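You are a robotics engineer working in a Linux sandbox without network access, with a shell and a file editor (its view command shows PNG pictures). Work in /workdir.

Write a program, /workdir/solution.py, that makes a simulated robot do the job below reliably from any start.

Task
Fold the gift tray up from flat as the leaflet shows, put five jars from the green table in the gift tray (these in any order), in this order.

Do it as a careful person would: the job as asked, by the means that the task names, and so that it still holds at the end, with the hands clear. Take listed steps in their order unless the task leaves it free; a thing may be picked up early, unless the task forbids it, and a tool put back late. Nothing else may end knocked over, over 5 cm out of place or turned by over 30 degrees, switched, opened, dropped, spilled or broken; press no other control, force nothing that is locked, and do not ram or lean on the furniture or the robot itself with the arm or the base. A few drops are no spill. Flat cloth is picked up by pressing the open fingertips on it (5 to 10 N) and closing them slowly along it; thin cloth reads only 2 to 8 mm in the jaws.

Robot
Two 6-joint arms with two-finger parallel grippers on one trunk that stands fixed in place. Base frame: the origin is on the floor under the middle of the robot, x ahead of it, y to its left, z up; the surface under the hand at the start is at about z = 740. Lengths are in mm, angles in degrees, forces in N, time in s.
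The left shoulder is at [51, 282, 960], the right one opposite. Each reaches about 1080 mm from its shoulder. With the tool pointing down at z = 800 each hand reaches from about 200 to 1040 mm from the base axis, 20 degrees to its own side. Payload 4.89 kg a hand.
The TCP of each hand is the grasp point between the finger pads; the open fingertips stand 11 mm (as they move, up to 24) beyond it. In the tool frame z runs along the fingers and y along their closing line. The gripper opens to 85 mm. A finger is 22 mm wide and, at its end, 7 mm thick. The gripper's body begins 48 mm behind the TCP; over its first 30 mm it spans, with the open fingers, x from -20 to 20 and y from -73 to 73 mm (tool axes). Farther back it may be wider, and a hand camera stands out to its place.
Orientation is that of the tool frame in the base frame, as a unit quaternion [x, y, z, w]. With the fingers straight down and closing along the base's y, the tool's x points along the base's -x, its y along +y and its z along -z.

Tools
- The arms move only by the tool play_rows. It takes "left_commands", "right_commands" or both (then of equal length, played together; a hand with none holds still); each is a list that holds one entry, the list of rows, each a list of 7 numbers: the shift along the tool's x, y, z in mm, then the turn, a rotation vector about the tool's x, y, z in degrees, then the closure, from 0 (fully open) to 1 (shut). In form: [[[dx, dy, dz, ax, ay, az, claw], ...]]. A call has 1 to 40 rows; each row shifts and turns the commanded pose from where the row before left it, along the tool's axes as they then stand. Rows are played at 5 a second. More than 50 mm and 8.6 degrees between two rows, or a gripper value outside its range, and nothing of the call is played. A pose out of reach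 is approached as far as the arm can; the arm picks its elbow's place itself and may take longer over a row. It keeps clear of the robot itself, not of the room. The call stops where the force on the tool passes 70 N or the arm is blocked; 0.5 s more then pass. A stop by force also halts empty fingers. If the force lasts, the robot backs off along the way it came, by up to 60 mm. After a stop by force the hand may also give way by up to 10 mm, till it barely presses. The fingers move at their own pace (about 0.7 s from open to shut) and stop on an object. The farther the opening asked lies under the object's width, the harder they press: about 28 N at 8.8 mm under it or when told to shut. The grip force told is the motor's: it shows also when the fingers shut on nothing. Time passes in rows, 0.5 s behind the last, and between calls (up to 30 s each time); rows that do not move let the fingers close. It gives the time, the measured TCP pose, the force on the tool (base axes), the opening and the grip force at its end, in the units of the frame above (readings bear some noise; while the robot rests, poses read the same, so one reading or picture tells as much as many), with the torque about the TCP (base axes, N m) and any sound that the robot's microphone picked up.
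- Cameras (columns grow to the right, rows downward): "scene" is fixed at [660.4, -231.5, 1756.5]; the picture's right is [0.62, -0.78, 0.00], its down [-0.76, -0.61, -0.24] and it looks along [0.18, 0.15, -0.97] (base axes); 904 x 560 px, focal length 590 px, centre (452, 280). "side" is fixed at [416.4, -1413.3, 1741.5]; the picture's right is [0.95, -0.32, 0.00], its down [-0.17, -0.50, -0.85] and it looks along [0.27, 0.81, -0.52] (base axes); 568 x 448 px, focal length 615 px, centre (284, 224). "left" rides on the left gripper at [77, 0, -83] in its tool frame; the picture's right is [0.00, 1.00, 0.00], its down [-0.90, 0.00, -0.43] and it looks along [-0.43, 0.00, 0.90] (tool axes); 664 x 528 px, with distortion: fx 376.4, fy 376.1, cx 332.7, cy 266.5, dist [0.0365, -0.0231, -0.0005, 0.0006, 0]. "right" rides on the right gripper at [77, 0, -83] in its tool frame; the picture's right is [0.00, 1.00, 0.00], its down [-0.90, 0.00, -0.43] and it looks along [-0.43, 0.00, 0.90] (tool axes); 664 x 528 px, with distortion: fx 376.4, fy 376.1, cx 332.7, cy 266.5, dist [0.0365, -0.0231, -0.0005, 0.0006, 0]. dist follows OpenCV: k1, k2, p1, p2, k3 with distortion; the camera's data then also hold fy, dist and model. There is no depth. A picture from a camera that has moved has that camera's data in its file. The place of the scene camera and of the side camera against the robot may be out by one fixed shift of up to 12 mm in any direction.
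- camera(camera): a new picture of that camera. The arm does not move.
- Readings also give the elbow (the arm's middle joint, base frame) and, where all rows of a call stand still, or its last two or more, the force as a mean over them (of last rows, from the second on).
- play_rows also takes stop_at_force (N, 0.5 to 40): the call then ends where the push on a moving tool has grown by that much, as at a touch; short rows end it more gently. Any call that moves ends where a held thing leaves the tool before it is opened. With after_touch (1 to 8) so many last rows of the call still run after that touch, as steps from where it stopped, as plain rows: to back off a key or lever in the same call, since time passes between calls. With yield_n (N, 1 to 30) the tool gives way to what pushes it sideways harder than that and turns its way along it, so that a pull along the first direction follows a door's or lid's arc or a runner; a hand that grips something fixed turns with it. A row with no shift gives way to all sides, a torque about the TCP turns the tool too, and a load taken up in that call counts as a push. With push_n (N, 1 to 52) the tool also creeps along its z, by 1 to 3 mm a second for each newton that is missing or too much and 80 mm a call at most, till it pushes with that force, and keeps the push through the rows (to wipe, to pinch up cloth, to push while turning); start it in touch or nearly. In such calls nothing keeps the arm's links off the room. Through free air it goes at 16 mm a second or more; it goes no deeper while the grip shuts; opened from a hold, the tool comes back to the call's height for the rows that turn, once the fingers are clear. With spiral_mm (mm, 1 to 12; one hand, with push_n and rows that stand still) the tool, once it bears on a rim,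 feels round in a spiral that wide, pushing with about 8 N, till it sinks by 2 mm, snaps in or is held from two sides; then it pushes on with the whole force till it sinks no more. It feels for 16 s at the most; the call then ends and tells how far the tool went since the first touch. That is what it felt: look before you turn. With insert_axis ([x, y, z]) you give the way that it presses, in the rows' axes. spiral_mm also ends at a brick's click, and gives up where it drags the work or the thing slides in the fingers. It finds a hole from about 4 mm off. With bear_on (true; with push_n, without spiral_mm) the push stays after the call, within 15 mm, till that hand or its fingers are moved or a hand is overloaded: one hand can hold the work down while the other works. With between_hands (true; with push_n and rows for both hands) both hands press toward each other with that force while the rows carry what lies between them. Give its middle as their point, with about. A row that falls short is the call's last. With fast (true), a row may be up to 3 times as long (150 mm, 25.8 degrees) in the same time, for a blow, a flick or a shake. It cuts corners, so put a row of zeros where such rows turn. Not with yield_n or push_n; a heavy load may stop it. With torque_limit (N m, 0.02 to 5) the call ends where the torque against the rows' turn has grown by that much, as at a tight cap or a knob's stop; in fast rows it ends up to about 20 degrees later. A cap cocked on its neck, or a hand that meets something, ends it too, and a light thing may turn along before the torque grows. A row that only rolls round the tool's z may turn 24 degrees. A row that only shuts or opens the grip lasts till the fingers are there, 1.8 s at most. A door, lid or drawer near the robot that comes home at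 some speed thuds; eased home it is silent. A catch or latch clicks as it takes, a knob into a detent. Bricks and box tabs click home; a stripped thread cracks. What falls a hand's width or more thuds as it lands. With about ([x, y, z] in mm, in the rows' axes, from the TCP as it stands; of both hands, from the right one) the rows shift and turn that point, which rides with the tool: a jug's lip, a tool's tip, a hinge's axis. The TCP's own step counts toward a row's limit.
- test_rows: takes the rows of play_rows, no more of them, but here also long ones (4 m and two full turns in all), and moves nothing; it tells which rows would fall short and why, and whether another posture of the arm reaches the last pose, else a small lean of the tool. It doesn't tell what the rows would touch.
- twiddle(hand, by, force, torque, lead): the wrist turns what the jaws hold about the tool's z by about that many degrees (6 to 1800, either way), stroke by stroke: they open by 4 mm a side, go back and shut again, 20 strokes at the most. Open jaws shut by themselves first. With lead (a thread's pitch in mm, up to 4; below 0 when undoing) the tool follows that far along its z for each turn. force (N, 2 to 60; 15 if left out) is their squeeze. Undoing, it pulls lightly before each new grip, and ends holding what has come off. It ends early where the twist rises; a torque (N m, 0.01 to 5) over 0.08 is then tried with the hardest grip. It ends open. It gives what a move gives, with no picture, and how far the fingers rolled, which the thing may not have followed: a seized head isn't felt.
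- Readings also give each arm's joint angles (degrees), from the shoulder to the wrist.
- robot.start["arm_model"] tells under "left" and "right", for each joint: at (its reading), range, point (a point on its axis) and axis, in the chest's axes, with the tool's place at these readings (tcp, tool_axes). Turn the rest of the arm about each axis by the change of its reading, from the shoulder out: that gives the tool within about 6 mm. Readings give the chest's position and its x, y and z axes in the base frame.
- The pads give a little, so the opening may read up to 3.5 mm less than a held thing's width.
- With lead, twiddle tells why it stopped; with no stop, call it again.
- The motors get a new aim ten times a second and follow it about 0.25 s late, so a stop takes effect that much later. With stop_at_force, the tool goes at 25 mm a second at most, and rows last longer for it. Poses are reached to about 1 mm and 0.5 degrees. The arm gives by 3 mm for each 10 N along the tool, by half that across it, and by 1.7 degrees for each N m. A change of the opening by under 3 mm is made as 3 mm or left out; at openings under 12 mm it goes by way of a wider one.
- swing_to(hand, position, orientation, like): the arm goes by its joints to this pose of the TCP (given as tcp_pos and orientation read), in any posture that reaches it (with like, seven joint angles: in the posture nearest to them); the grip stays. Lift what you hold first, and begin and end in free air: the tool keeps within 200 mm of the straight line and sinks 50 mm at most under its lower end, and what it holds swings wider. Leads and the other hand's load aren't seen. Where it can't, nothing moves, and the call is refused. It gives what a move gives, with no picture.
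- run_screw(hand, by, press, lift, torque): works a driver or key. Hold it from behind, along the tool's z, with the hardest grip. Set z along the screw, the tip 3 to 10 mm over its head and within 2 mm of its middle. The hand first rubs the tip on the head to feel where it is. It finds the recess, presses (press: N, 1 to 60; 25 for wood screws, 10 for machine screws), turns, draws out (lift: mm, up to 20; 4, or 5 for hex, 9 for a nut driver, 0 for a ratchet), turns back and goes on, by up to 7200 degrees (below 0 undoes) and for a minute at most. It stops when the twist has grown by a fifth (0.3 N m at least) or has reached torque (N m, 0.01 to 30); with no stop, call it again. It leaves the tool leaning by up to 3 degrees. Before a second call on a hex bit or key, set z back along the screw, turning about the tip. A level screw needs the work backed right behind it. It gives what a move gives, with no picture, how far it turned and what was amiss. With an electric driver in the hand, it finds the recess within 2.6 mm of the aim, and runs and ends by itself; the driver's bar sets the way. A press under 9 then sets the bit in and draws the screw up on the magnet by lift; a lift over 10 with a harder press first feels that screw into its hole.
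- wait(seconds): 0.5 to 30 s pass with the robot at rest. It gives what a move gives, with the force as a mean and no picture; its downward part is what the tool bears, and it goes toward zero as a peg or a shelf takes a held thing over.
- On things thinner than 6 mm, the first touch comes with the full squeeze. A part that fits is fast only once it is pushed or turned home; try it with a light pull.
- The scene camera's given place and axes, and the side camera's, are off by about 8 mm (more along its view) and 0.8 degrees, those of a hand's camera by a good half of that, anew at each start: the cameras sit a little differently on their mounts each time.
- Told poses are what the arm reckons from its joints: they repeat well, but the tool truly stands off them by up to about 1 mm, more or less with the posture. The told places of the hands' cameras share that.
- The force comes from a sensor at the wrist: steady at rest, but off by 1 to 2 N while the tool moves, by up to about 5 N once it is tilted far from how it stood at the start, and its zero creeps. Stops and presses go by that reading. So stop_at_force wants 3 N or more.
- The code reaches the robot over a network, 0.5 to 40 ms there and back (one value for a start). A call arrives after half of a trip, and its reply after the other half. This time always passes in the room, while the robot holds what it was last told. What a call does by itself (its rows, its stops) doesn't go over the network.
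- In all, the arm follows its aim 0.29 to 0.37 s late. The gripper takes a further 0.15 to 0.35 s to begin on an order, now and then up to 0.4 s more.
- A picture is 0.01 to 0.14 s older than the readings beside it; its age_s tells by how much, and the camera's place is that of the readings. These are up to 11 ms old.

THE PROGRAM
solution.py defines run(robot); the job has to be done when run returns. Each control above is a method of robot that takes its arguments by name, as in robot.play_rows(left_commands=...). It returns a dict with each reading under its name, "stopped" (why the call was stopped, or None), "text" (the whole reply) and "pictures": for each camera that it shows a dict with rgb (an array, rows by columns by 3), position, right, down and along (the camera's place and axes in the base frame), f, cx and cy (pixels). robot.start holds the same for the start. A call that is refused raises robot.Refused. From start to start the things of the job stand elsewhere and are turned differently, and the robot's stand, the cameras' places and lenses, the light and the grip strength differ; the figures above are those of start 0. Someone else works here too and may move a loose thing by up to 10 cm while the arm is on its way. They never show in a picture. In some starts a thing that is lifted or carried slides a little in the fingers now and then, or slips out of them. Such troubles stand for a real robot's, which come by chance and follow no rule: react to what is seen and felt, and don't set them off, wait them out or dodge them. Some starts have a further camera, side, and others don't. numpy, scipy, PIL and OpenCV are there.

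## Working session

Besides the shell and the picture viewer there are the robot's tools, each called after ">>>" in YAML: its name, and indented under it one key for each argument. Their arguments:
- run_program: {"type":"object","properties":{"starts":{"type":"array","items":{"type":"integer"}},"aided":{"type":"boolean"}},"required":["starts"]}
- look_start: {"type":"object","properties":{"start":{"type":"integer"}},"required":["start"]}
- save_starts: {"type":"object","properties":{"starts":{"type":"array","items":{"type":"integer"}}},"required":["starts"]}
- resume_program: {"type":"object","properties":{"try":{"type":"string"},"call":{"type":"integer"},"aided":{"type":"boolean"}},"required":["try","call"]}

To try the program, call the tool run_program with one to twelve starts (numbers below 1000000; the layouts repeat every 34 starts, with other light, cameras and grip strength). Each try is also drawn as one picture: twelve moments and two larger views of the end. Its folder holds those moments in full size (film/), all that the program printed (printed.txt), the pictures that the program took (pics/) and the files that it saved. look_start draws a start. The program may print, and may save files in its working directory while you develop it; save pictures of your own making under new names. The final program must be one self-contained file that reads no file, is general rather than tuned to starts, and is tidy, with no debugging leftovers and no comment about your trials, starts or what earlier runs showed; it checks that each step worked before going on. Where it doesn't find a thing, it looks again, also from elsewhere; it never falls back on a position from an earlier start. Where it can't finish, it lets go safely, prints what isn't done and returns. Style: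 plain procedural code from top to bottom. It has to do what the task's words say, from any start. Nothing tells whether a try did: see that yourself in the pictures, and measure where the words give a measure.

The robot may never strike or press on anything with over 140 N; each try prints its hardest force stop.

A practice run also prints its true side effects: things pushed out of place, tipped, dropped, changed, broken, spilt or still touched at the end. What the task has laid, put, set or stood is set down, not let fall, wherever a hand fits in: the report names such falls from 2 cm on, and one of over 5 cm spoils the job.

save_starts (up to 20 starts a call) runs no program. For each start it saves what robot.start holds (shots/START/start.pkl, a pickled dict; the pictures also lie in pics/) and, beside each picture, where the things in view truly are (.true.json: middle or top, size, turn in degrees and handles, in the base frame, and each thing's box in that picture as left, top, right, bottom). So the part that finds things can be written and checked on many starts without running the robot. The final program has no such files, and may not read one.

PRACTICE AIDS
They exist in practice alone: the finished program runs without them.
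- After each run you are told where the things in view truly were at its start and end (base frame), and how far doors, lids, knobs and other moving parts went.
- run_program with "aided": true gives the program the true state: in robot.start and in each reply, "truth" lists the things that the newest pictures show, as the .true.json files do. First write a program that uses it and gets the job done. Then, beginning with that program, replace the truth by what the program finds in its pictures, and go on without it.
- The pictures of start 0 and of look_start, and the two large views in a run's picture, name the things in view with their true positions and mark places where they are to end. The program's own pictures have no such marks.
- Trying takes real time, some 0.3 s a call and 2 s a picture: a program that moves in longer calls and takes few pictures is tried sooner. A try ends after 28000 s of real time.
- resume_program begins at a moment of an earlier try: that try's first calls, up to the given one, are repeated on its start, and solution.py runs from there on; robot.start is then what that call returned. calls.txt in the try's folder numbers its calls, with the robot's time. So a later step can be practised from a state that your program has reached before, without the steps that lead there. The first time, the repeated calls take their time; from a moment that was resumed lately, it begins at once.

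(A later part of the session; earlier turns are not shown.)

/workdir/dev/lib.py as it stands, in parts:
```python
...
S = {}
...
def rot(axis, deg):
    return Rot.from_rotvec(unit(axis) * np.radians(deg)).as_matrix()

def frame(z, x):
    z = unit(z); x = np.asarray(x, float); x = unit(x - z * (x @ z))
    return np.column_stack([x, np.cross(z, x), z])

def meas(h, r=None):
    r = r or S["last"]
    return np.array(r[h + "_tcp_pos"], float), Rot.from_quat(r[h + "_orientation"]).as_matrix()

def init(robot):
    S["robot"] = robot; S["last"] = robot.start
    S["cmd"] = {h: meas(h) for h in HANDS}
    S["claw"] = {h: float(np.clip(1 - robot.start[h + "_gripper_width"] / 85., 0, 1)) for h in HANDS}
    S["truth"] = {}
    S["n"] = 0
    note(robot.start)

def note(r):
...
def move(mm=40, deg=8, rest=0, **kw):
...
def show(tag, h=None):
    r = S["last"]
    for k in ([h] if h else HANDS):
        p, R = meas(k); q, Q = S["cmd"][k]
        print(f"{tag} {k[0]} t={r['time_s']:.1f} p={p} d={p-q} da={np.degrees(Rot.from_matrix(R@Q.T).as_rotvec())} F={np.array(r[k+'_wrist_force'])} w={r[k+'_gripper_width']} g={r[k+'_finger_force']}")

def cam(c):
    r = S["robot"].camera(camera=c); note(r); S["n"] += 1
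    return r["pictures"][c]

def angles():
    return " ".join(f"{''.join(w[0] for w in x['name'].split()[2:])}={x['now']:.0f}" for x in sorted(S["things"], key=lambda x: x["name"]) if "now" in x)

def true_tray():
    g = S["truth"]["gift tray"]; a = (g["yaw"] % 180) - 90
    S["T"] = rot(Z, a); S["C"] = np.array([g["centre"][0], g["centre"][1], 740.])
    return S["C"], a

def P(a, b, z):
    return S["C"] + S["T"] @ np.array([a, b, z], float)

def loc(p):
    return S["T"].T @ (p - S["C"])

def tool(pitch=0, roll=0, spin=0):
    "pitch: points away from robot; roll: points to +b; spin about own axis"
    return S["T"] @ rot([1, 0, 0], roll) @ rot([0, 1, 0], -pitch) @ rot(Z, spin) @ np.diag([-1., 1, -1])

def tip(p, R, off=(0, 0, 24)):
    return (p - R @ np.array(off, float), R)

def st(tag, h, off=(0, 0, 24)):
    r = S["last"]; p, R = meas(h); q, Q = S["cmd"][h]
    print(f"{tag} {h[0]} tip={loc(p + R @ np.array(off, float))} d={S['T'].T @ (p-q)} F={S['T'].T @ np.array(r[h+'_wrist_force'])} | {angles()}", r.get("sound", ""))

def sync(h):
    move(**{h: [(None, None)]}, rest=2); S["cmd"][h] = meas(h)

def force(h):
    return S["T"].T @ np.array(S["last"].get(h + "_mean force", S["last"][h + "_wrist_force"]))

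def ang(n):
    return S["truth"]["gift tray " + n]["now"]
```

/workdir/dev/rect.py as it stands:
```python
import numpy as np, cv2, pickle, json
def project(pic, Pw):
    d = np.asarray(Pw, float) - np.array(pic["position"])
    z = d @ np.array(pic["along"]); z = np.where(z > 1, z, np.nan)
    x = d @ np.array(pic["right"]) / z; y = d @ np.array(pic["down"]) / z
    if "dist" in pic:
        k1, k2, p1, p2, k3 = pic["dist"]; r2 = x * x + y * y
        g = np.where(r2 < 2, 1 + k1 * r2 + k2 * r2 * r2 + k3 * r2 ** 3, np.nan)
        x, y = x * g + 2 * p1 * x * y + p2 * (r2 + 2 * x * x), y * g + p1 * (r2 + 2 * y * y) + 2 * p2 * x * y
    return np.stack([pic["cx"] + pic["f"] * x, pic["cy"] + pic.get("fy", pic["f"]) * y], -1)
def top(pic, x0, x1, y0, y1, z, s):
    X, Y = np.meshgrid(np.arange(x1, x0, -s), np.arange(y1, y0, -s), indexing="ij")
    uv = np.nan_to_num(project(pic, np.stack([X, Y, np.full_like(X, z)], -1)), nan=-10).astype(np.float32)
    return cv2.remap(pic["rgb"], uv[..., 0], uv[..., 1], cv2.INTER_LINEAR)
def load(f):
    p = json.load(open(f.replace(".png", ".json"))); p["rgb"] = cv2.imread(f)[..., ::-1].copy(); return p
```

View /workdir/v/a.png

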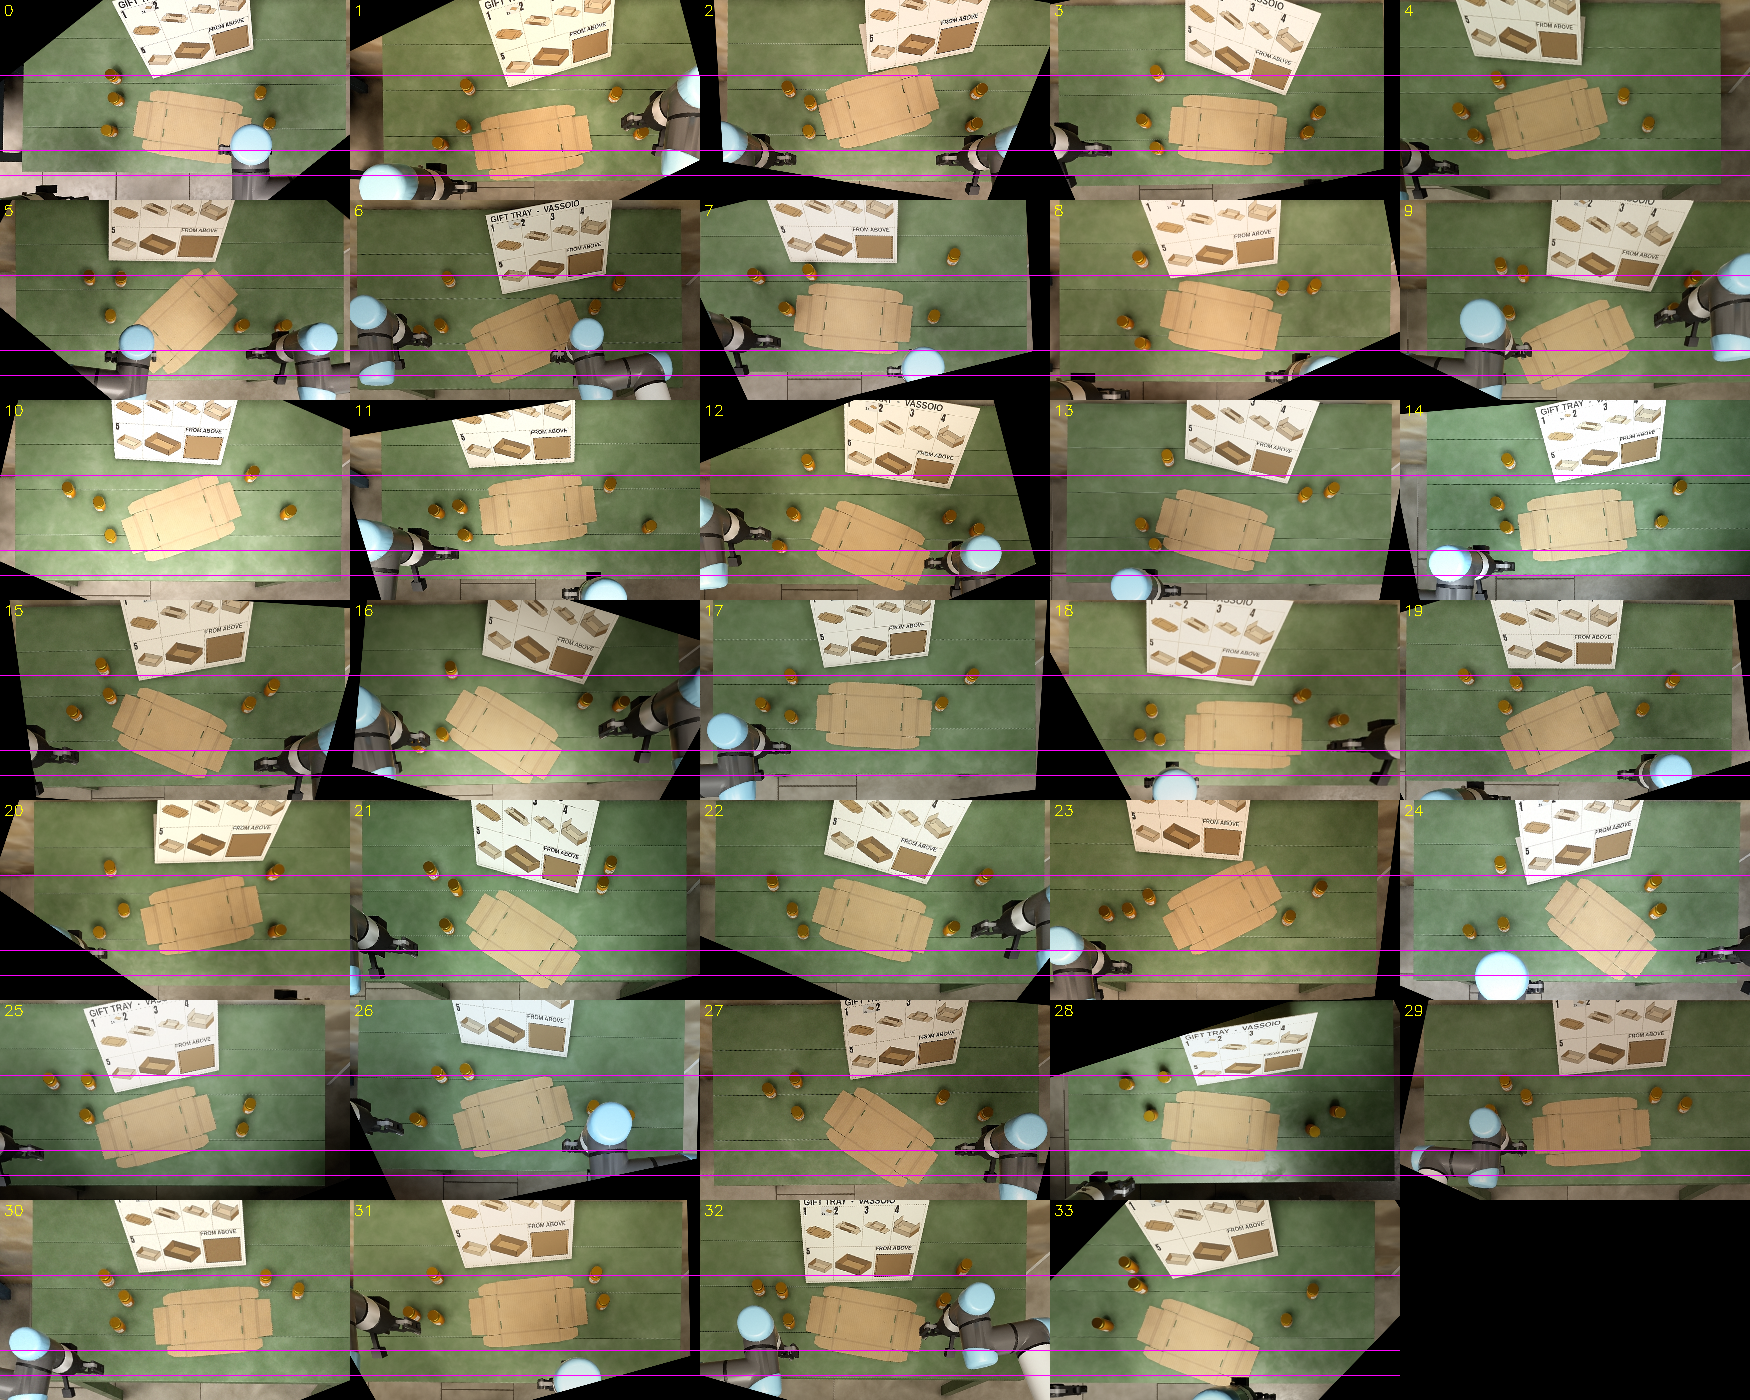

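```bash
cd /workdir
python3 - <<'EOF'
import sys; sys.path.insert(0,'dev')
from rect import *
for c in ('left','right'):
    p=pickle.load(open(f'shots/14/start.pkl','rb'))['pictures'][c]
    y=p['position'][1]
    im=top(p,560.,640.,y-30,y+30,740.,2.).astype(float).mean(1)
    print(c,[(640-2*i,int(v[1]-v[0])) for i,v in enumerate(im)])
EOF
cat > dev/e3.py <<'EOF'
def refresh():
    cam("scene"); c = true_tray(); print("tray", c); return c

def drag(C1, yaw1):
    C0, yaw0 = true_tray()
    L = frame(rot([1, 0, 0], -15) @ rot([0, 1, 0], -15) @ -Z, [-1, 0, 0]); R = frame(rot([1, 0, 0], 15) @ rot([0, 1, 0], -15) @ -Z, [-1, 0, 0])
    def at(C, yaw, z):
        T = rot(Z, yaw)
        return tip(C + T @ [0, 100, z], L), tip(C + T @ [0, -100, z], R)
    l, r = at(C0, yaw0, 90); move(left=[(*l, 1)], right=[(*r, 1)], rest=2)
    l, r = at(C0, yaw0, 14); move(left=[l], right=[r], rest=2); sync("left"); sync("right")
    l, r = at(C0, yaw0, 3); move(left=[l], right=[r], rest=3, mm=3); print(force("left"), force("right"))
    w = [at(C0 + (C1 - C0) * k / 20, yaw0 + (yaw1 - yaw0) * k / 20, 3) for k in range(1, 21)]
    move(left=[x[0] for x in w], right=[x[1] for x in w], rest=3); print(force("left"), force("right"))
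    l, r = at(C1, yaw1, 14); move(left=[l], right=[r], mm=3)
    l, r = at(C1, yaw1, 100); move(left=[l], right=[r])
    refresh()

def run(robot):
    init(robot); print(true_tray())
    edge = 597
    drag(np.array([edge + 90, 0, 740.]), 0)
    L = tool(0, -20, 90); R = tool(35, 10, 0); b = -60
    o = (0, 0, 11)
    move(left=[(*tip(P(10, 70, 100), L), 1)], right=[(*tip(P(-170, b, 80), R), 1)], rest=3)
    move(left=[tip(P(10, 70, 15), L)], right=[tip(P(-170, b, -18), R)], rest=2)
    move(left=[tip(P(10, 70, -6), L)], right=[tip(P(-128, b, -22), R)], mm=4, rest=3); st("hold", "left")
    F0 = force("right"); cam("scene"); cam("side")
    off = np.array([-11., 0, 24])
    for th in [-10, 0, 10, 20, 30, 40, 50, 60, 70, 80, 90, 100, 110, 118]:
        t = np.radians(th); r = 44; n = 2
        a, z = -76.5 - r * np.cos(t) - n * np.sin(t), 1.5 + r * np.sin(t) - n * np.cos(t)
        move(right=[tip(P(a, b, z), R, off)], rest=3, mm=3)
        p, Q = meas("right")
        print(th, loc(p + Q @ off), force("right") - F0, ang("back wall"), S["truth"]["gift tray"]["tilt"])
    cam("side"); cam("scene")
    move(right=[tip(P(-120, b, 45), R, off)], rest=3, mm=5); print(angles())
    r = robot.wait(seconds=10); note(r); print(angles()); refresh()
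EOF
cat dev/lib.py dev/e3.py > solution.py
```

```text
left [(640, 21), (638, 22), (636, 21), (634, 21), (632, 21), (630, 21), (628, 21), (626, 21), (624, 20), (622, 18), (620, 16), (618, 13), (616, 9), (614, -3), (612, -8), (610, -8), (608, -8), (606, -8), (604, -8), (602, -8), (600, -8), (598, -8), (596, -8), (594, -8), (592, -8), (590, -8), (588, -8), (586, -8), (584, -8), (582, -8), (580, -8), (578, -8), (576, -8), (574, -8), (572, -8), (570, -8), (568, -8), (566, -8), (564, -8), (562, -8)]
right [(640, 18), (638, 18), (636, 18), (634, 18), (632, 17), (630, 18), (628, 18), (626, 17), (624, 18), (622, 18), (620, 18), (618, 16), (616, 15), (614, 15), (612, 14), (610, 15), (608, 15), (606, 15), (604, 14), (602, 15), (600, 15), (598, 14), (596, 14), (594, 14), (592, 13), (590, 9), (588, 3), (586, 0), (584, 0), (582, 0), (580, 0), (578, 1), (576, 1), (574, 2), (572, 2), (570, 3), (568, 2), (566, 2), (564, 3), (562, 3)]
```

>>> run_program:
  starts: [14]
  aided: true

```text
start 14: the program ran to its end; ended at 68 s after 33 calls; force stops 0; side effects: gift tray is still touched; picture: runs/013_start14/film.png
truly, at the start (base frame, mm): gift tray middle [810.0, -1.0, 741.0], turned 97.0 degrees; jar middle [890.0, 307.0, 769.0], turned -118.0 degrees; gift tray inside top [806.0, -1.0, 743.0], turned 97.0 degrees; jar middle [948.0, -398.0, 769.0], turned -76.0 degrees; jar middle [816.0, -327.0, 769.0], turned -86.0 degrees; jar middle [1055.0, 264.0, 769.0], turned -55.0 degrees; jar middle [797.0, 270.0, 769.0], turned -99.0 degrees; gift tray right back ear middle [691.0, 136.0, 741.0], turned to 0.0 degrees (shut 90.0, open 0.0); gift tray right inner wall middle [786.0, 202.0, 741.0], turned to 0.0 degrees (shut 90.0, open 0.0);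 gift tray right wall top middle [790.0, 173.0, 741.0], turned to 0.0 degrees (shut 90.0, open 0.0); gift tray right outer wall middle [793.0, 143.0, 741.0], turned to 0.0 degrees (shut 90.0, open 0.0); gift tray back wall middle [708.0, -13.0, 741.0], turned to 0.0 degrees (shut 90.0, open 0.0); gift tray right front ear middle [894.0, 160.0, 741.0], turned to 0.0 degrees (shut 90.0, open 0.0)
truly, at the end (base frame, mm): gift tray middle [708.0, -1.0, 741.0], turned 96.0 degrees; jar middle [890.0, 307.0, 769.0], turned -118.0 degrees; gift tray inside top [704.0, -2.0, 743.0], turned 96.0 degrees; jar middle [948.0, -398.0, 769.0], turned -76.0 degrees; jar middle [816.0, -327.0, 769.0], turned -86.0 degrees; jar middle [1055.0, 264.0, 769.0], turned -55.0 degrees; jar middle [797.0, 270.0, 769.0], turned -99.0 degrees; gift tray right outer wall middle [694.0, 143.0, 742.0], turned to 0.4 degrees (shut 90.0, open 0.0); gift tray back wall middle [617.0, -11.0, 763.0], turned to 54.3 degrees (shut 90.0, open 0.0); gift tray right wall top middle [691.0, 173.0, 742.0], turned to -0.0 degrees (shut 90.0, open 0.0); gift tray left back ear middle [633.0, -159.0, 762.0], turned to 0.0 degrees (shut 90.0, open 0.0); gift tray right front ear middle [795.0, 158.0, 742.0], turned to 0.4 degrees (shut 90.0, open 0.0); gift tray front wall middle [811.0, 9.0, 742.0], turned to 0.0 degrees (shut 90.0, open 0.0); gift tray right back ear middle [602.0, 138.0, 762.0], turned to 0.0 degrees (shut 90.0, open 0.0); gift tray right inner wall middle [688.0, 202.0, 742.0], turned to -0.0 degrees (shut 90.0, open 0.0); gift tray left outer wall middle [723.0, -146.0, 742.0], turned to 0.0 degrees (shut 90.0, open 0.0)
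truly, parts that move: gift tray right back ear turns from 90 (shut) to 0 (open) degrees: 0 at the start, 0 to 0 on the way, 0 at the end; gift tray right inner wall turns from 90 (shut) to 0 (open) degrees: 0 at the start, 0 to 0 on the way, -0 at the end; gift tray right wall top turns from 90 (shut) to 0 (open) degrees: 0 at the start, 0 to 0 on the way, -0 at the end; gift tray right outer wall turns from 90 (shut) to 0 (open) degrees: 0 at the start, 0 to 0.4 on the way, 0.4 at the end; gift tray back wall turns from 90 (shut) to 0 (open) degrees: 0 at the start, 0 to 102.9 on the way, 54.3 at the end; gift tray right front ear turns from 90 (shut) to 0 (open) degrees: 0 at the start, 0 to 0.4 on the way, 0.4 at the end; gift tray left outer wall turns from 90 (shut) to 0 (open) degrees: 0 at the start, 0 to 0 on the way, 0 at the end; gift tray left wall top turns from 90 (shut) to 0 (open) degrees: 0 at the start, 0 to 0 on the way, -0 at the end
(array([810.,  -1., 740.]), 7.0)
[-1.7 -1.5  2.9] [ 0.6 -0.3  5.4]
[ 1.  -1.5  1.5] [ 3.6 -1.7  5.4]
tray (array([701.,  -1., 740.]), 3.0)
hold l tip=[11.1 70.3  6.2] d=[ 1.   0.3 12.2] F=[-7.1 -1.1 24.1] | bw=0 fw=0 lbe=0 low=0 rbe=0 rfe=0 riw=-0 row=0 rwt=-0 
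-10 [-119.4  -60.    -9.1] [-1.9 -1.4 -2.8] 5.4 0
0 [-120.   -59.9   -1.1] [-1.6 -0.7 -3.9] 9.6 0
10 [-119.2  -60.1    5.5] [-2.2 -1.  -2.8] 12.9 0
20 [-118.   -60.7   12.8] [-2.3 -1.2 -2.3] 18.4 0
30 [-115.2  -60.8   19.5] [-2.5 -1.1 -5.9] 25.6 0
40 [-110.9  -60.5   26. ] [-2.5 -1.  -5.9] 34.4 0
50 [-106.1  -60.3   32.5] [-3.3 -2.6 -5. ] 42.9 0
60 [-100.6  -60.5   37.3] [-4.  -3.  -3.8] 50.1 0
70 [-93.4 -60.5  41.9] [-4.9 -3.  -2.5] 58.6 0
80 [-86.9 -60.2  44.5] [-5.6 -1.3 -0.6] 66.7 0
90 [-79.  -59.8  46.5] [-5.8 -1.4  0.9] 76.2 0
100 [-71.4 -59.3  46.4] [-5.5  0.3  2. ] 85.5 0
110 [-63.8 -59.3  45.8] [-4.8  0.6  2.5] 95.0 0
118 [-58.  -59.4  43.4] [-4.4  0.4  3.4] 102.9 0
bw=54 fw=0 lbe=0 low=0 rbe=0 rfe=0 riw=-0 row=0 rwt=-0
bw=54 fw=0 lbe=0 low=0 rbe=0 rfe=0 riw=-0 row=0 rwt=-0
tray (array([708.,  -1., 740.]), 6.0)
```

```bash
cd /workdir
python3 - <<'EOF'
s=open('dev/e3.py').read()
s=s[:s.index('def run')].replace('yaw0, 3)','yaw0, 0)').replace('k / 20, 3)','k / 20, 0)')
s+='''
def run(robot):
    init(robot); print(true_tray())
    edge = 597
    drag(np.array([edge + 90, 0, 740.]), 0)
    L = tool(-15, 0, 180 - 10 * 0); R = tool(40, 0, 0); b = 0
    L = tool(-15, 0, 0) @ rot(Z, 0)
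    L = tool(-15, 0, -179.9)
    o = (0, 0, 11)
    move(left=[(*tip(P(10, 100, 130), tool(0, 0, -90), o), 0), (*tip(P(10, 0, 100), L, o), 0)], right=[(*tip(P(-170, b, 80), R), 1)], rest=3)
    show("a"); print(S["last"]["left_joint angles"], S["last"]["right_joint angles"])
    move(left=[tip(P(10, 0, 15), L, o)], right=[tip(P(-170, b, -18), R)], rest=2)
    move(left=[tip(P(10, 0, -9), L, o)], right=[tip(P(-128, b, -22), R)], mm=4, rest=3); st("hold", "left", o)
    F0 = force("right"); cam("scene"); cam("side")
    off = np.array([-11., 0, 24])
    def at(th, r=44, n=2):
        t = np.radians(th)
        o = off if th < 140 else np.array([11., 0, 24])
        return tip(P(-76.5 - r * np.cos(t) - n * np.sin(t), b, 1.5 + r * np.sin(t) - n * np.cos(t)), R, o)
    last = -10
    for top in (30, 60, 90, 120, 139, 160, 175):
        move(right=[at(th, 44 if th < 140 else 30) for th in range(last, top + 1, 5)], rest=3, mm=5)
        a1 = ang("back wall"); F = force("right") - F0; p, Q = meas("right"); e = p - S["cmd"]["right"][0]
        last = max(top - 75, -10)
        move(right=[at(th, 44 if th < 140 else 30) for th in range(top, last - 1, -5)], rest=3, mm=5)
        print(top, "reached", a1, F, e, "rests", ang("back wall"), force("right") - F0, S["truth"]["gift tray"]["centre"])
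    cam("side"); cam("scene")
    move(right=[tip(P(-140, b, 45), R, off)], rest=3, mm=5); print(angles())
'''
open('dev/e3.py','w').write(s)
EOF
cat dev/lib.py dev/e3.py > solution.py
```

```text
(no output)
```

>>> run_program:
  starts: [14]
  aided: true

```text
start 14: the program ran to its end; ended at 100 s after 31 calls; force stops 0; side effects: gift tray is still touched; picture: runs/014_start14/film.png
truly, at the start (base frame, mm): gift tray middle [810.0, -1.0, 741.0], turned 97.0 degrees; jar middle [890.0, 307.0, 769.0], turned -118.0 degrees; gift tray inside top [806.0, -1.0, 743.0], turned 97.0 degrees; jar middle [948.0, -398.0, 769.0], turned -76.0 degrees; jar middle [816.0, -327.0, 769.0], turned -86.0 degrees; jar middle [1055.0, 264.0, 769.0], turned -55.0 degrees; jar middle [797.0, 270.0, 769.0], turned -99.0 degrees; gift tray right back ear middle [691.0, 136.0, 741.0], turned to 0.0 degrees (shut 90.0, open 0.0); gift tray right inner wall middle [786.0, 202.0, 741.0], turned to 0.0 degrees (shut 90.0, open 0.0); gift tray right wall top middle [790.0, 173.0, 741.0], turned to 0.0 degrees (shut 90.0, open 0.0); gift tray right outer wall middle [793.0, 143.0, 741.0], turned to 0.0 degrees (shut 90.0, open 0.0); gift tray back wall middle [708.0, -13.0, 741.0], turned to 0.0 degrees (shut 90.0, open 0.0); gift tray right front ear middle [894.0, 160.0, 741.0], turned to 0.0 degrees (shut 90.0, open 0.0)
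truly, at the end (base frame, mm): gift tray middle [703.0, -1.0, 741.0], turned 93.0 degrees; jar middle [890.0, 307.0, 769.0], turned -118.0 degrees; gift tray inside top [699.0, -2.0, 743.0], turned 93.0 degrees; jar middle [948.0, -398.0, 769.0], turned -76.0 degrees; jar middle [816.0, -327.0, 769.0], turned -86.0 degrees; jar middle [1055.0, 264.0, 769.0], turned -55.0 degrees; jar middle [797.0, 270.0, 769.0], turned -99.0 degrees; gift tray front wall middle [806.0, 4.0, 742.0], turned to 0.1 degrees (shut 90.0, open 0.0); gift tray back wall middle [625.0, -5.0, 768.0], turned to 86.0 degrees (shut 90.0, open 0.0); gift tray left outer wall middle [710.0, -146.0, 742.0], turned to 0.1 degrees (shut 90.0, open 0.0); gift tray right outer wall middle [696.0, 143.0, 742.0], turned to 0.0 degrees (shut 90.0, open 0.0); gift tray right back ear middle [603.0, 140.0, 766.0], turned to -23.8 degrees (shut 90.0, open 0.0); gift tray left back ear middle [618.0, -152.0, 766.0], turned to -23.8 degrees (shut 90.0, open 0.0); gift tray left front ear middle [812.0, -145.0, 742.0], turned to 0.0 degrees (shut 90.0, open 0.0); gift tray right front ear middle [797.0, 153.0, 742.0], turned to 0.0 degrees (shut 90.0, open 0.0); gift tray left wall top middle [712.0, -176.0, 742.0], turned to -0.0 degrees (shut 90.0, open 0.0)
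truly, parts that move: gift tray right back ear turns from 90 (shut) to 0 (open) degrees: 0 at the start, -39.9 to 0 on the way, -23.8 at the end; gift tray right inner wall turns from 90 (shut) to 0 (open) degrees: 0 at the start, 0 to 0 on the way, -0 at the end; gift tray right wall top turns from 90 (shut) to 0 (open) degrees: 0 at the start, 0 to 0 on the way, -0 at the end; gift tray right outer wall turns from 90 (shut) to 0 (open) degrees: 0 at the start, 0 to 0 on the way, 0 at the end; gift tray back wall turns from 90 (shut) to 0 (open) degrees: 0 at the start, 0 to 150.3 on the way, 86 at the end; gift tray right front ear turns from 90 (shut) to 0 (open) degrees: 0 at the start, 0 to 0 on the way, 0 at the end; gift tray left outer wall turns from 90 (shut) to 0 (open) degrees: 0 at the start, 0 to 0.1 on the way, 0.1 at the end; gift tray left wall top turns from 90 (shut) to 0 (open) degrees: 0 at the start, 0 to 0 on the way, -0 at the end
(array([810.,  -1., 740.]), 7.0)
[-2.8  1.1  7.5] [-0.2 -0.3  9.2]
[ 3.6 -1.4  6.7] [ 5.7 -1.3 10.8]
tray (array([701.,  -1., 740.]), 3.0)
a l t=25.1 p=[715.4   0.6 851.5] d=[1.6 0.9 0.9] da=[-0.3  0.2  0.3] F=[0.  0.1 1.9] w=85.1 g=0.0
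a r t=25.1 p=[516.9 -10.2 838.6] d=[1.1 0.5 0.2] da=[-0.   0.2 -0.2] F=[ 2.  -0.5  0.1] w=0.0 g=28.1
[20.7, 53.8, 0.0, 51.2, 91.2, 83.7, -156.8] [37.6, 32.3, 0.0, 121.1, 187.8, 111.4, 28.1]
hold l tip=[11.9 -0.3  5. ] d=[ 1.9 -0.3 14. ] F=[-8.2  3.5 30.1] | bw=0 fw=0 lbe=0 lfe=0 low=0 lwt=-0 rbe=0 rfe=0 row=0 
30 reached 31.5 [-2.4 -0.8 -5.6] [-0.1  0.8 -0.9] rests 13.1 [ 0.2 -0.1  0.5] [701.0, -1.0, 741.0]
60 reached 57.5 [-4.3 -0.6 -5.3] [-0.1  0.7 -0.9] rests 27.6 [ 0.1 -0.1  0.4] [702.0, -1.0, 741.0]
90 reached 86.8 [-5.3 -0.4 -3. ] [-0.8  0.5  0.7] rests 43.9 [0.5 0.2 0.3] [702.0, -1.0, 741.0]
120 reached 116.4 [-5.  -1.4  0.4] [-0.5  0.4  1.4] rests 60.5 [ 0.5 -0.1  0.3] [702.0, -1.0, 741.0]
139 reached 131.0 [-4.  -2.1  2.8] [-0.2  0.8  1.9] rests 70.3 [ 0.7 -0.3  0.4] [702.0, -1.0, 741.0]
160 reached 142.5 [-13.9  -0.7  10.6] [-3.6  0.4  5.2] rests 82.9 [ 0.6 -0.2  0.2] [703.0, -1.0, 741.0]
175 reached 150.3 [-15.2  -2.8  22.9] [-4.   0.6  9.7] rests 98.2 [ 0.1 -0.2  0.6] [703.0, -1.0, 741.0]
bw=86 fw=0 lbe=-24 lfe=0 low=0 lwt=-0 rbe=-24 rfe=0 row=0
```

```bash
cd /workdir
cat > dev/fold.py <<'EOF'

def ext(w):
    return -32.6 + np.sqrt(57 ** 2 - (w / 2 - 5.5) ** 2)

def claw(w):
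    return float(np.clip(1 - w / 85, 0, 1))

def hand(s):
    return "left" if s > 0 else "right"

def refresh():
    cam("scene"); c = true_tray(); print("tray", c, angles()); return c

def park(*hs):
    way = {}
    for h in hs:
        p, R = S["cmd"][h]; s = 1 if h == "left" else -1
        way[h] = [(np.array([p[0], p[1], max(p[2], 900)]), R), (np.array([560, s * 380, 960.]), np.diag([-1., 1, -1]))]
    move(**way)

def drag(C1, yaw1):
    C0, yaw0 = true_tray()
    L = frame(rot([1, 0, 0], -5) @ rot([0, 1, 0], -15) @ -Z, [-1, 0, 0]); R = frame(rot([1, 0, 0], 5) @ rot([0, 1, 0], -15) @ -Z, [-1, 0, 0])
    def at(C, yaw, z):
        T = rot(Z, yaw)
        return tip(C + T @ [0, 145, z], L), tip(C + T @ [0, -145, z], R)
    l, r = at(C0, yaw0, 100); move(left=[(*l, 1)], right=[(*r, 1)], rest=2)
    l, r = at(C0, yaw0, 14); move(left=[l], right=[r])
    l, r = at(C0, yaw0, 2); move(left=[l], right=[r], rest=3, mm=3); print(force("left"), force("right"))
    w = [at(C0 + (C1 - C0) * k / 20, yaw0 + (yaw1 - yaw0) * k / 20, 2) for k in range(1, 21)]
    move(left=[x[0] for x in w], right=[x[1] for x in w], rest=3); print(force("left"), force("right"))
    l, r = at(C1, yaw1, 14); move(left=[l], right=[r], mm=3)
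    l, r = at(C1, yaw1, 100); move(left=[l], right=[r])

def hold(s, a, b, w=50):
    h = hand(s); R = tool(0, -25 * s, 90 * s); o = (0, 0, ext(w))
    up = -R[:, 2]
    move(**{h: [(*tip(P(a, b, 14) + 110 * up, R, o), claw(w))]}, rest=2)
    move(**{h: [tip(P(a, b, 14), R, o)]}, mm=25)
    move(**{h: [tip(P(a, b, -6), R, o)]}, mm=4, rest=3); st("hold", h, o)

def release(s):
    h = hand(s); p, R = S["cmd"][h]
    move(**{h: [(p + 20 * Z, R)]}, mm=6)
    move(**{h: [(p + 20 * Z - 110 * R[:, 2], R)]})

def touching(point, n, R, w=0):
    "pose at which the foremost corner of the fingertips along n lies at point"
    m = R.T @ n
    off = np.array([11 * np.clip(4 * m[0], -1, 1), (w / 2 + 7) * np.clip(4 * m[1], -1, 1), ext(w)])
    return tip(point, R, off)

def wall():
    R = tool(40, 0, 0); b = -10
    move(right=[(*tip(P(-190, b, 90), R), 1)])
    hold(1, 25, 45)
    move(right=[tip(P(-170, b, -22), R), tip(P(-132, b, -24), R)], mm=20)
    def at(th):
        t = np.radians(th); r = 44 - 8 * np.clip((th - 110) / 40, 0, 1)
        n = np.array([np.sin(t), 0, np.cos(t)])
        q = P(-76.5, b, 1.5) + S["T"] @ (r * np.array([-np.cos(t), 0, np.sin(t)]) - 1.5 * n)
        return touching(q, S["T"] @ (n if th > 50 else np.array([1., 0, 0])), R)
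    F0 = force("right")
    move(right=[at(th) for th in range(-15, 141, 5)], rest=3, mm=8)
    for th in (150, 160, 170):
        move(right=[at(th)], rest=3, mm=3); print(th, force("right") - F0, angles())
        if np.linalg.norm(force("right") - F0) > 20: break
    move(right=[at(t) for t in range(th, 55, -10)] + [tip(P(-150, b, 50), R), tip(P(-170, b, 110), R)], mm=15)
    release(1); park("left", "right"); refresh()

def turn(C1):
    R = tool(0, 0, -90); z = 22
    move(right=[(*tip(P(-78, 0, 110), R), claw(45))], rest=2)
    move(right=[tip(P(-78, 0, z), R)], mm=15)
    move(right=[(None, None, 1)], rest=5); show("pinch", "right")
    p, R = S["cmd"]["right"]; C = S["C"]; yaw = true_tray()[1]
    way = []
    for k in range(1, 41):
        T = rot(Z, (180 - yaw) * k / 40)
        way.append((C + (C1 - C) * k / 40 + T @ (p - C), T @ R))
    for i in range(0, 40, 10):
        move(right=way[i:i + 10], deg=3); print(force("right"), S["last"]["right_wrist_torque"], S["truth"]["gift tray"]["centre"], S["truth"]["gift tray"]["yaw"])
    move(right=[(None, None, claw(45))], rest=4)
    park("right"); refresh()

def ear(s, side):
    h = hand(s); R = tool(0, -15 * s, -90 * s)
    H = P(side * 78, s * 114.8, 25)
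    def at(ph, r=42):
        t = np.radians(ph)
        e = np.array([-side * np.sin(t), s * np.cos(t), 0]); n = np.array([-side * np.cos(t), -s * np.sin(t), 0])
        return touching(H + S["T"] @ (r * e - 1.5 * n), S["T"] @ n, R)
    p, _ = at(-50)
    move(**{h: [(p + 90 * Z, R, 1), (p, R)]}, mm=30)
    F0 = force(h)
    move(**{h: [at(t) for t in range(-40, 141, 10)]}, rest=2, mm=10)
    for ph in (150, 160):
        move(**{h: [at(ph)]}, rest=3, mm=4); print(ph, force(h) - F0, angles())
    move(**{h: [at(t) for t in range(ph, 65, -10)]}, mm=12)
    p, _ = S["cmd"][h]; move(**{h: [(p + 90 * Z, R)]}); print("ear", angles())

def ears(s):
    hold(-s, 0, -s * 55)
    for side in (-1, 1):
        ear(s, side)
    cam("side"); release(-s); park("left", "right"); refresh()
EOF
cat > dev/e4.py <<'EOF'

def run(robot):
    init(robot); print(true_tray())
    edge = 597
    C1 = np.array([edge + 85, 0, 740.])
    drag(C1, 0); refresh()
    wall(); print("N", S["n"])
    turn(C1); print("N", S["n"])
    wall(); print("N", S["n"])
    ears(-1); ears(1); print("N", S["n"])
EOF
cat dev/lib.py dev/fold.py dev/e4.py > solution.py
```

```text
(no output)
```

>>> run_program:
  starts: [14]
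  aided: true

```text
start 14: the program ran to its end; ended at 216 s after 85 calls; force stops 0; side effects: none; picture: runs/015_start14/film.png
truly, at the start (base frame, mm): gift tray middle [810.0, -1.0, 741.0], turned 97.0 degrees; jar middle [890.0, 307.0, 769.0], turned -118.0 degrees; gift tray inside top [806.0, -1.0, 743.0], turned 97.0 degrees; jar middle [948.0, -398.0, 769.0], turned -76.0 degrees; jar middle [816.0, -327.0, 769.0], turned -86.0 degrees; jar middle [1055.0, 264.0, 769.0], turned -55.0 degrees; jar middle [797.0, 270.0, 769.0], turned -99.0 degrees; gift tray right back ear middle [691.0, 136.0, 741.0], turned to 0.0 degrees (shut 90.0, open 0.0); gift tray right inner wall middle [786.0, 202.0, 741.0], turned to 0.0 degrees (shut 90.0, open 0.0); gift tray right wall top middle [790.0, 173.0, 741.0], turned to 0.0 degrees (shut 90.0, open 0.0); gift tray right outer wall middle [793.0, 143.0, 741.0], turned to 0.0 degrees (shut 90.0, open 0.0); gift tray back wall middle [708.0, -13.0, 741.0], turned to 0.0 degrees (shut 90.0, open 0.0); gift tray right front ear middle [894.0, 160.0, 741.0], turned to 0.0 degrees (shut 90.0, open 0.0)
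truly, at the end (base frame, mm): gift tray middle [688.0, -1.0, 741.0], turned -90.0 degrees; jar middle [890.0, 307.0, 769.0], turned -118.0 degrees; gift tray inside top [692.0, -1.0, 743.0], turned -90.0 degrees; jar middle [948.0, -398.0, 769.0], turned -76.0 degrees; jar middle [816.0, -327.0, 769.0], turned -86.0 degrees; jar middle [1055.0, 264.0, 769.0], turned -55.0 degrees; jar middle [797.0, 270.0, 769.0], turned -99.0 degrees; gift tray right inner wall middle [688.0, -205.0, 742.0], turned to -0.0 degrees (shut 90.0, open 0.0); gift tray left inner wall middle [688.0, 203.0, 742.0], turned to -0.0 degrees (shut 90.0, open 0.0); gift tray right wall top middle [688.0, -176.0, 742.0], turned to 0.1 degrees (shut 90.0, open 0.0); gift tray left wall top middle [688.0, 174.0, 742.0], turned to 0.1 degrees (shut 90.0, open 0.0); gift tray right front ear middle [638.0, -119.0, 775.0], turned to 85.6 degrees (shut 90.0, open 0.0); gift tray left front ear middle [638.0, 117.0, 775.0], turned to 84.4 degrees (shut 90.0, open 0.0); gift tray right outer wall middle [688.0, -146.0, 742.0], turned to 0.1 degrees (shut 90.0, open 0.0); gift tray left outer wall middle [688.0, 144.0, 742.0], turned to 0.0 degrees (shut 90.0, open 0.0); gift tray right back ear middle [738.0, -121.0, 774.0], turned to 82.2 degrees (shut 90.0, open 0.0)
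truly, parts that move: gift tray right back ear turns from 90 (shut) to 0 (open) degrees: 0 at the start, -33.4 to 150.5 on the way, 82.2 at the end; gift tray right inner wall turns from 90 (shut) to 0 (open) degrees: 0 at the start, 0 to 0 on the way, -0 at the end; gift tray right wall top turns from 90 (shut) to 0 (open) degrees: 0 at the start, 0 to 0.1 on the way, 0.1 at the end; gift tray right outer wall turns from 90 (shut) to 0 (open) degrees: 0 at the start, 0 to 0.3 on the way, 0.1 at the end; gift tray back wall turns from 90 (shut) to 0 (open) degrees: 0 at the start, 0 to 148.5 on the way, 75.8 at the end; gift tray right front ear turns from 90 (shut) to 0 (open) degrees: 0 at the start, -29.7 to 155.1 on the way, 85.6 at the end; gift tray left outer wall turns from 90 (shut) to 0 (open) degrees: 0 at the start, 0 to 0.2 on the way, 0 at the end; gift tray left wall top turns from 90 (shut) to 0 (open) degrees: 0 at the start, 0 to 0.1 on the way, 0.1 at the end
-0.6  0. ] da=[ 0.3  0.3 -0.2] F=[-0.1 -0.4  0.4] w=2.9 g=29.5
[-0.5  0.5  0.2] [0.01, -0.02, 0.01] [698.0, -3.0, 742.0] 137.0
[-0.6  0.1 -0.1] [0.03, -0.07, -0.01] [693.0, -3.0, 742.0] -179.0
[-0.8 -0.3  0.6] [-0.04, 0.06, -0.04] [689.0, -1.0, 742.0] -135.0
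[-0.3 -0.2  0. ] [0.0, -0.04, -0.03] [684.0, -1.0, 742.0] -91.0
tray (array([684.,  -1., 740.]), -1.0) lfe=0 liw=-0 low=0 lwt=0 rbe=-15 rfe=0 riw=-0 row=0 rwt=0
N 31
hold l tip=[25.6 45.1  6.8] d=[ 0.7  0.2 12.7] F=[-7.5 -1.8 25.8] | bw=79 fw=0 lbe=-15 lfe=0 liw=-0 low=0 lwt=0 rfe=0 row=0 
150 [-7.8 -0.6  2.9] bw=79 fw=139 lbe=-15 lfe=-10 liw=-0 low=0 lwt=0 rfe=-10 row=0
160 [-12.9  -1.6   8.8] bw=79 fw=143 lbe=-15 lfe=-17 liw=-0 low=0 lwt=0 rfe=-17 row=0
170 [-13.6  -2.4  15.3] bw=79 fw=148 lbe=-15 lfe=-30 liw=-0 low=0 lwt=0 rfe=-30 row=0
  STOP: stopped in row 4 (left hand): the held thing left the tool; the comman
tray (array([688.,  -1., 740.]), 0.0) lbe=-15 lfe=-11 liw=-0 low=0 lwt=0 rfe=-11 riw=-0 row=0 rwt=0
N 45
hold l tip=[ 1.1 55.   6.2] d=[ 1.   0.  12.2] F=[-2.6 -4.3 24.8] | bw=79 fw=84 lbe=-15 lfe=-11 liw=-0 low=0 lwt=0 rfe=-11 row=0 
150 [ 0.1 -1.2 -0.2] bw=79 fw=78 lbe=-15 lfe=-11 low=0 lwt=0 rfe=145 row=0 rwt=0
160 [ 0.3 -0.8  0.2] bw=79 fw=75 lbe=-15 lfe=-11 low=0 lwt=0 rfe=155 row=0 rwt=0
ear bw=79 fw=75 lbe=-15 lfe=-11 liw=-0 low=0 lwt=0 rfe=86 row=0
150 [-0.6 -0.4 -0.2] bw=79 fw=75 lbe=-15 low=0 lwt=0 rbe=142 rfe=86 row=0 rwt=0
160 [-1.  -0.6 -0.5] bw=75 fw=75 lbe=-15 low=0 lwt=0 rbe=150 rfe=86 row=0 rwt=0
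ear bw=75 fw=75 lbe=-15 lfe=-11 low=0 lwt=0 rbe=82 rfe=86 row=0
  STOP: stopped in row 4 (left hand): the held thing left the tool; the comman
tray (array([688.,  -1., 740.]), 0.0) lfe=-11 liw=-0 low=0 lwt=0 rbe=82 rfe=86 riw=-0 row=0 rwt=0
hold r tip=[  0.1 -57.4   6.4] d=[ 0.1 -2.4 12.4] F=[-2.2  0.5 25.9] | bw=75 fw=75 lbe=-15 low=0 rbe=82 rfe=86 riw=-0 row=0 rwt=0 
150 [ 0.8  1.5 -0.6] bw=75 fw=80 lfe=146 low=0 lwt=0 rbe=82 rfe=86 row=0 rwt=0
160 [ 0.9  1.1 -1.1] bw=75 fw=75 lfe=154 low=0 lwt=0 rbe=82 rfe=86 row=0 rwt=0
ear bw=75 fw=75 lfe=84 low=0 rbe=82 rfe=86 riw=-0 row=0 rwt=0
150 [-1.1  0.4  0.2] bw=80 fw=75 lbe=146 lfe=84 low=0 lwt=0 rbe=82 rfe=86 row=0
160 [-0.9 -0.  -0.7] bw=76 fw=75 lbe=154 lfe=84 low=0 lwt=0 rbe=82 rfe=86 row=0
ear bw=76 fw=75 lbe=84 low=0 rbe=82 rfe=86 riw=-0 row=0 rwt=0
  STOP: stopped in row 4 (right hand): the held thing left the tool; the comma
tray (array([688.,  -1., 740.]), 0.0) lfe=84 liw=-0 low=0 lwt=0 rbe=82 rfe=86 riw=-0 row=0 rwt=0
N 85
```

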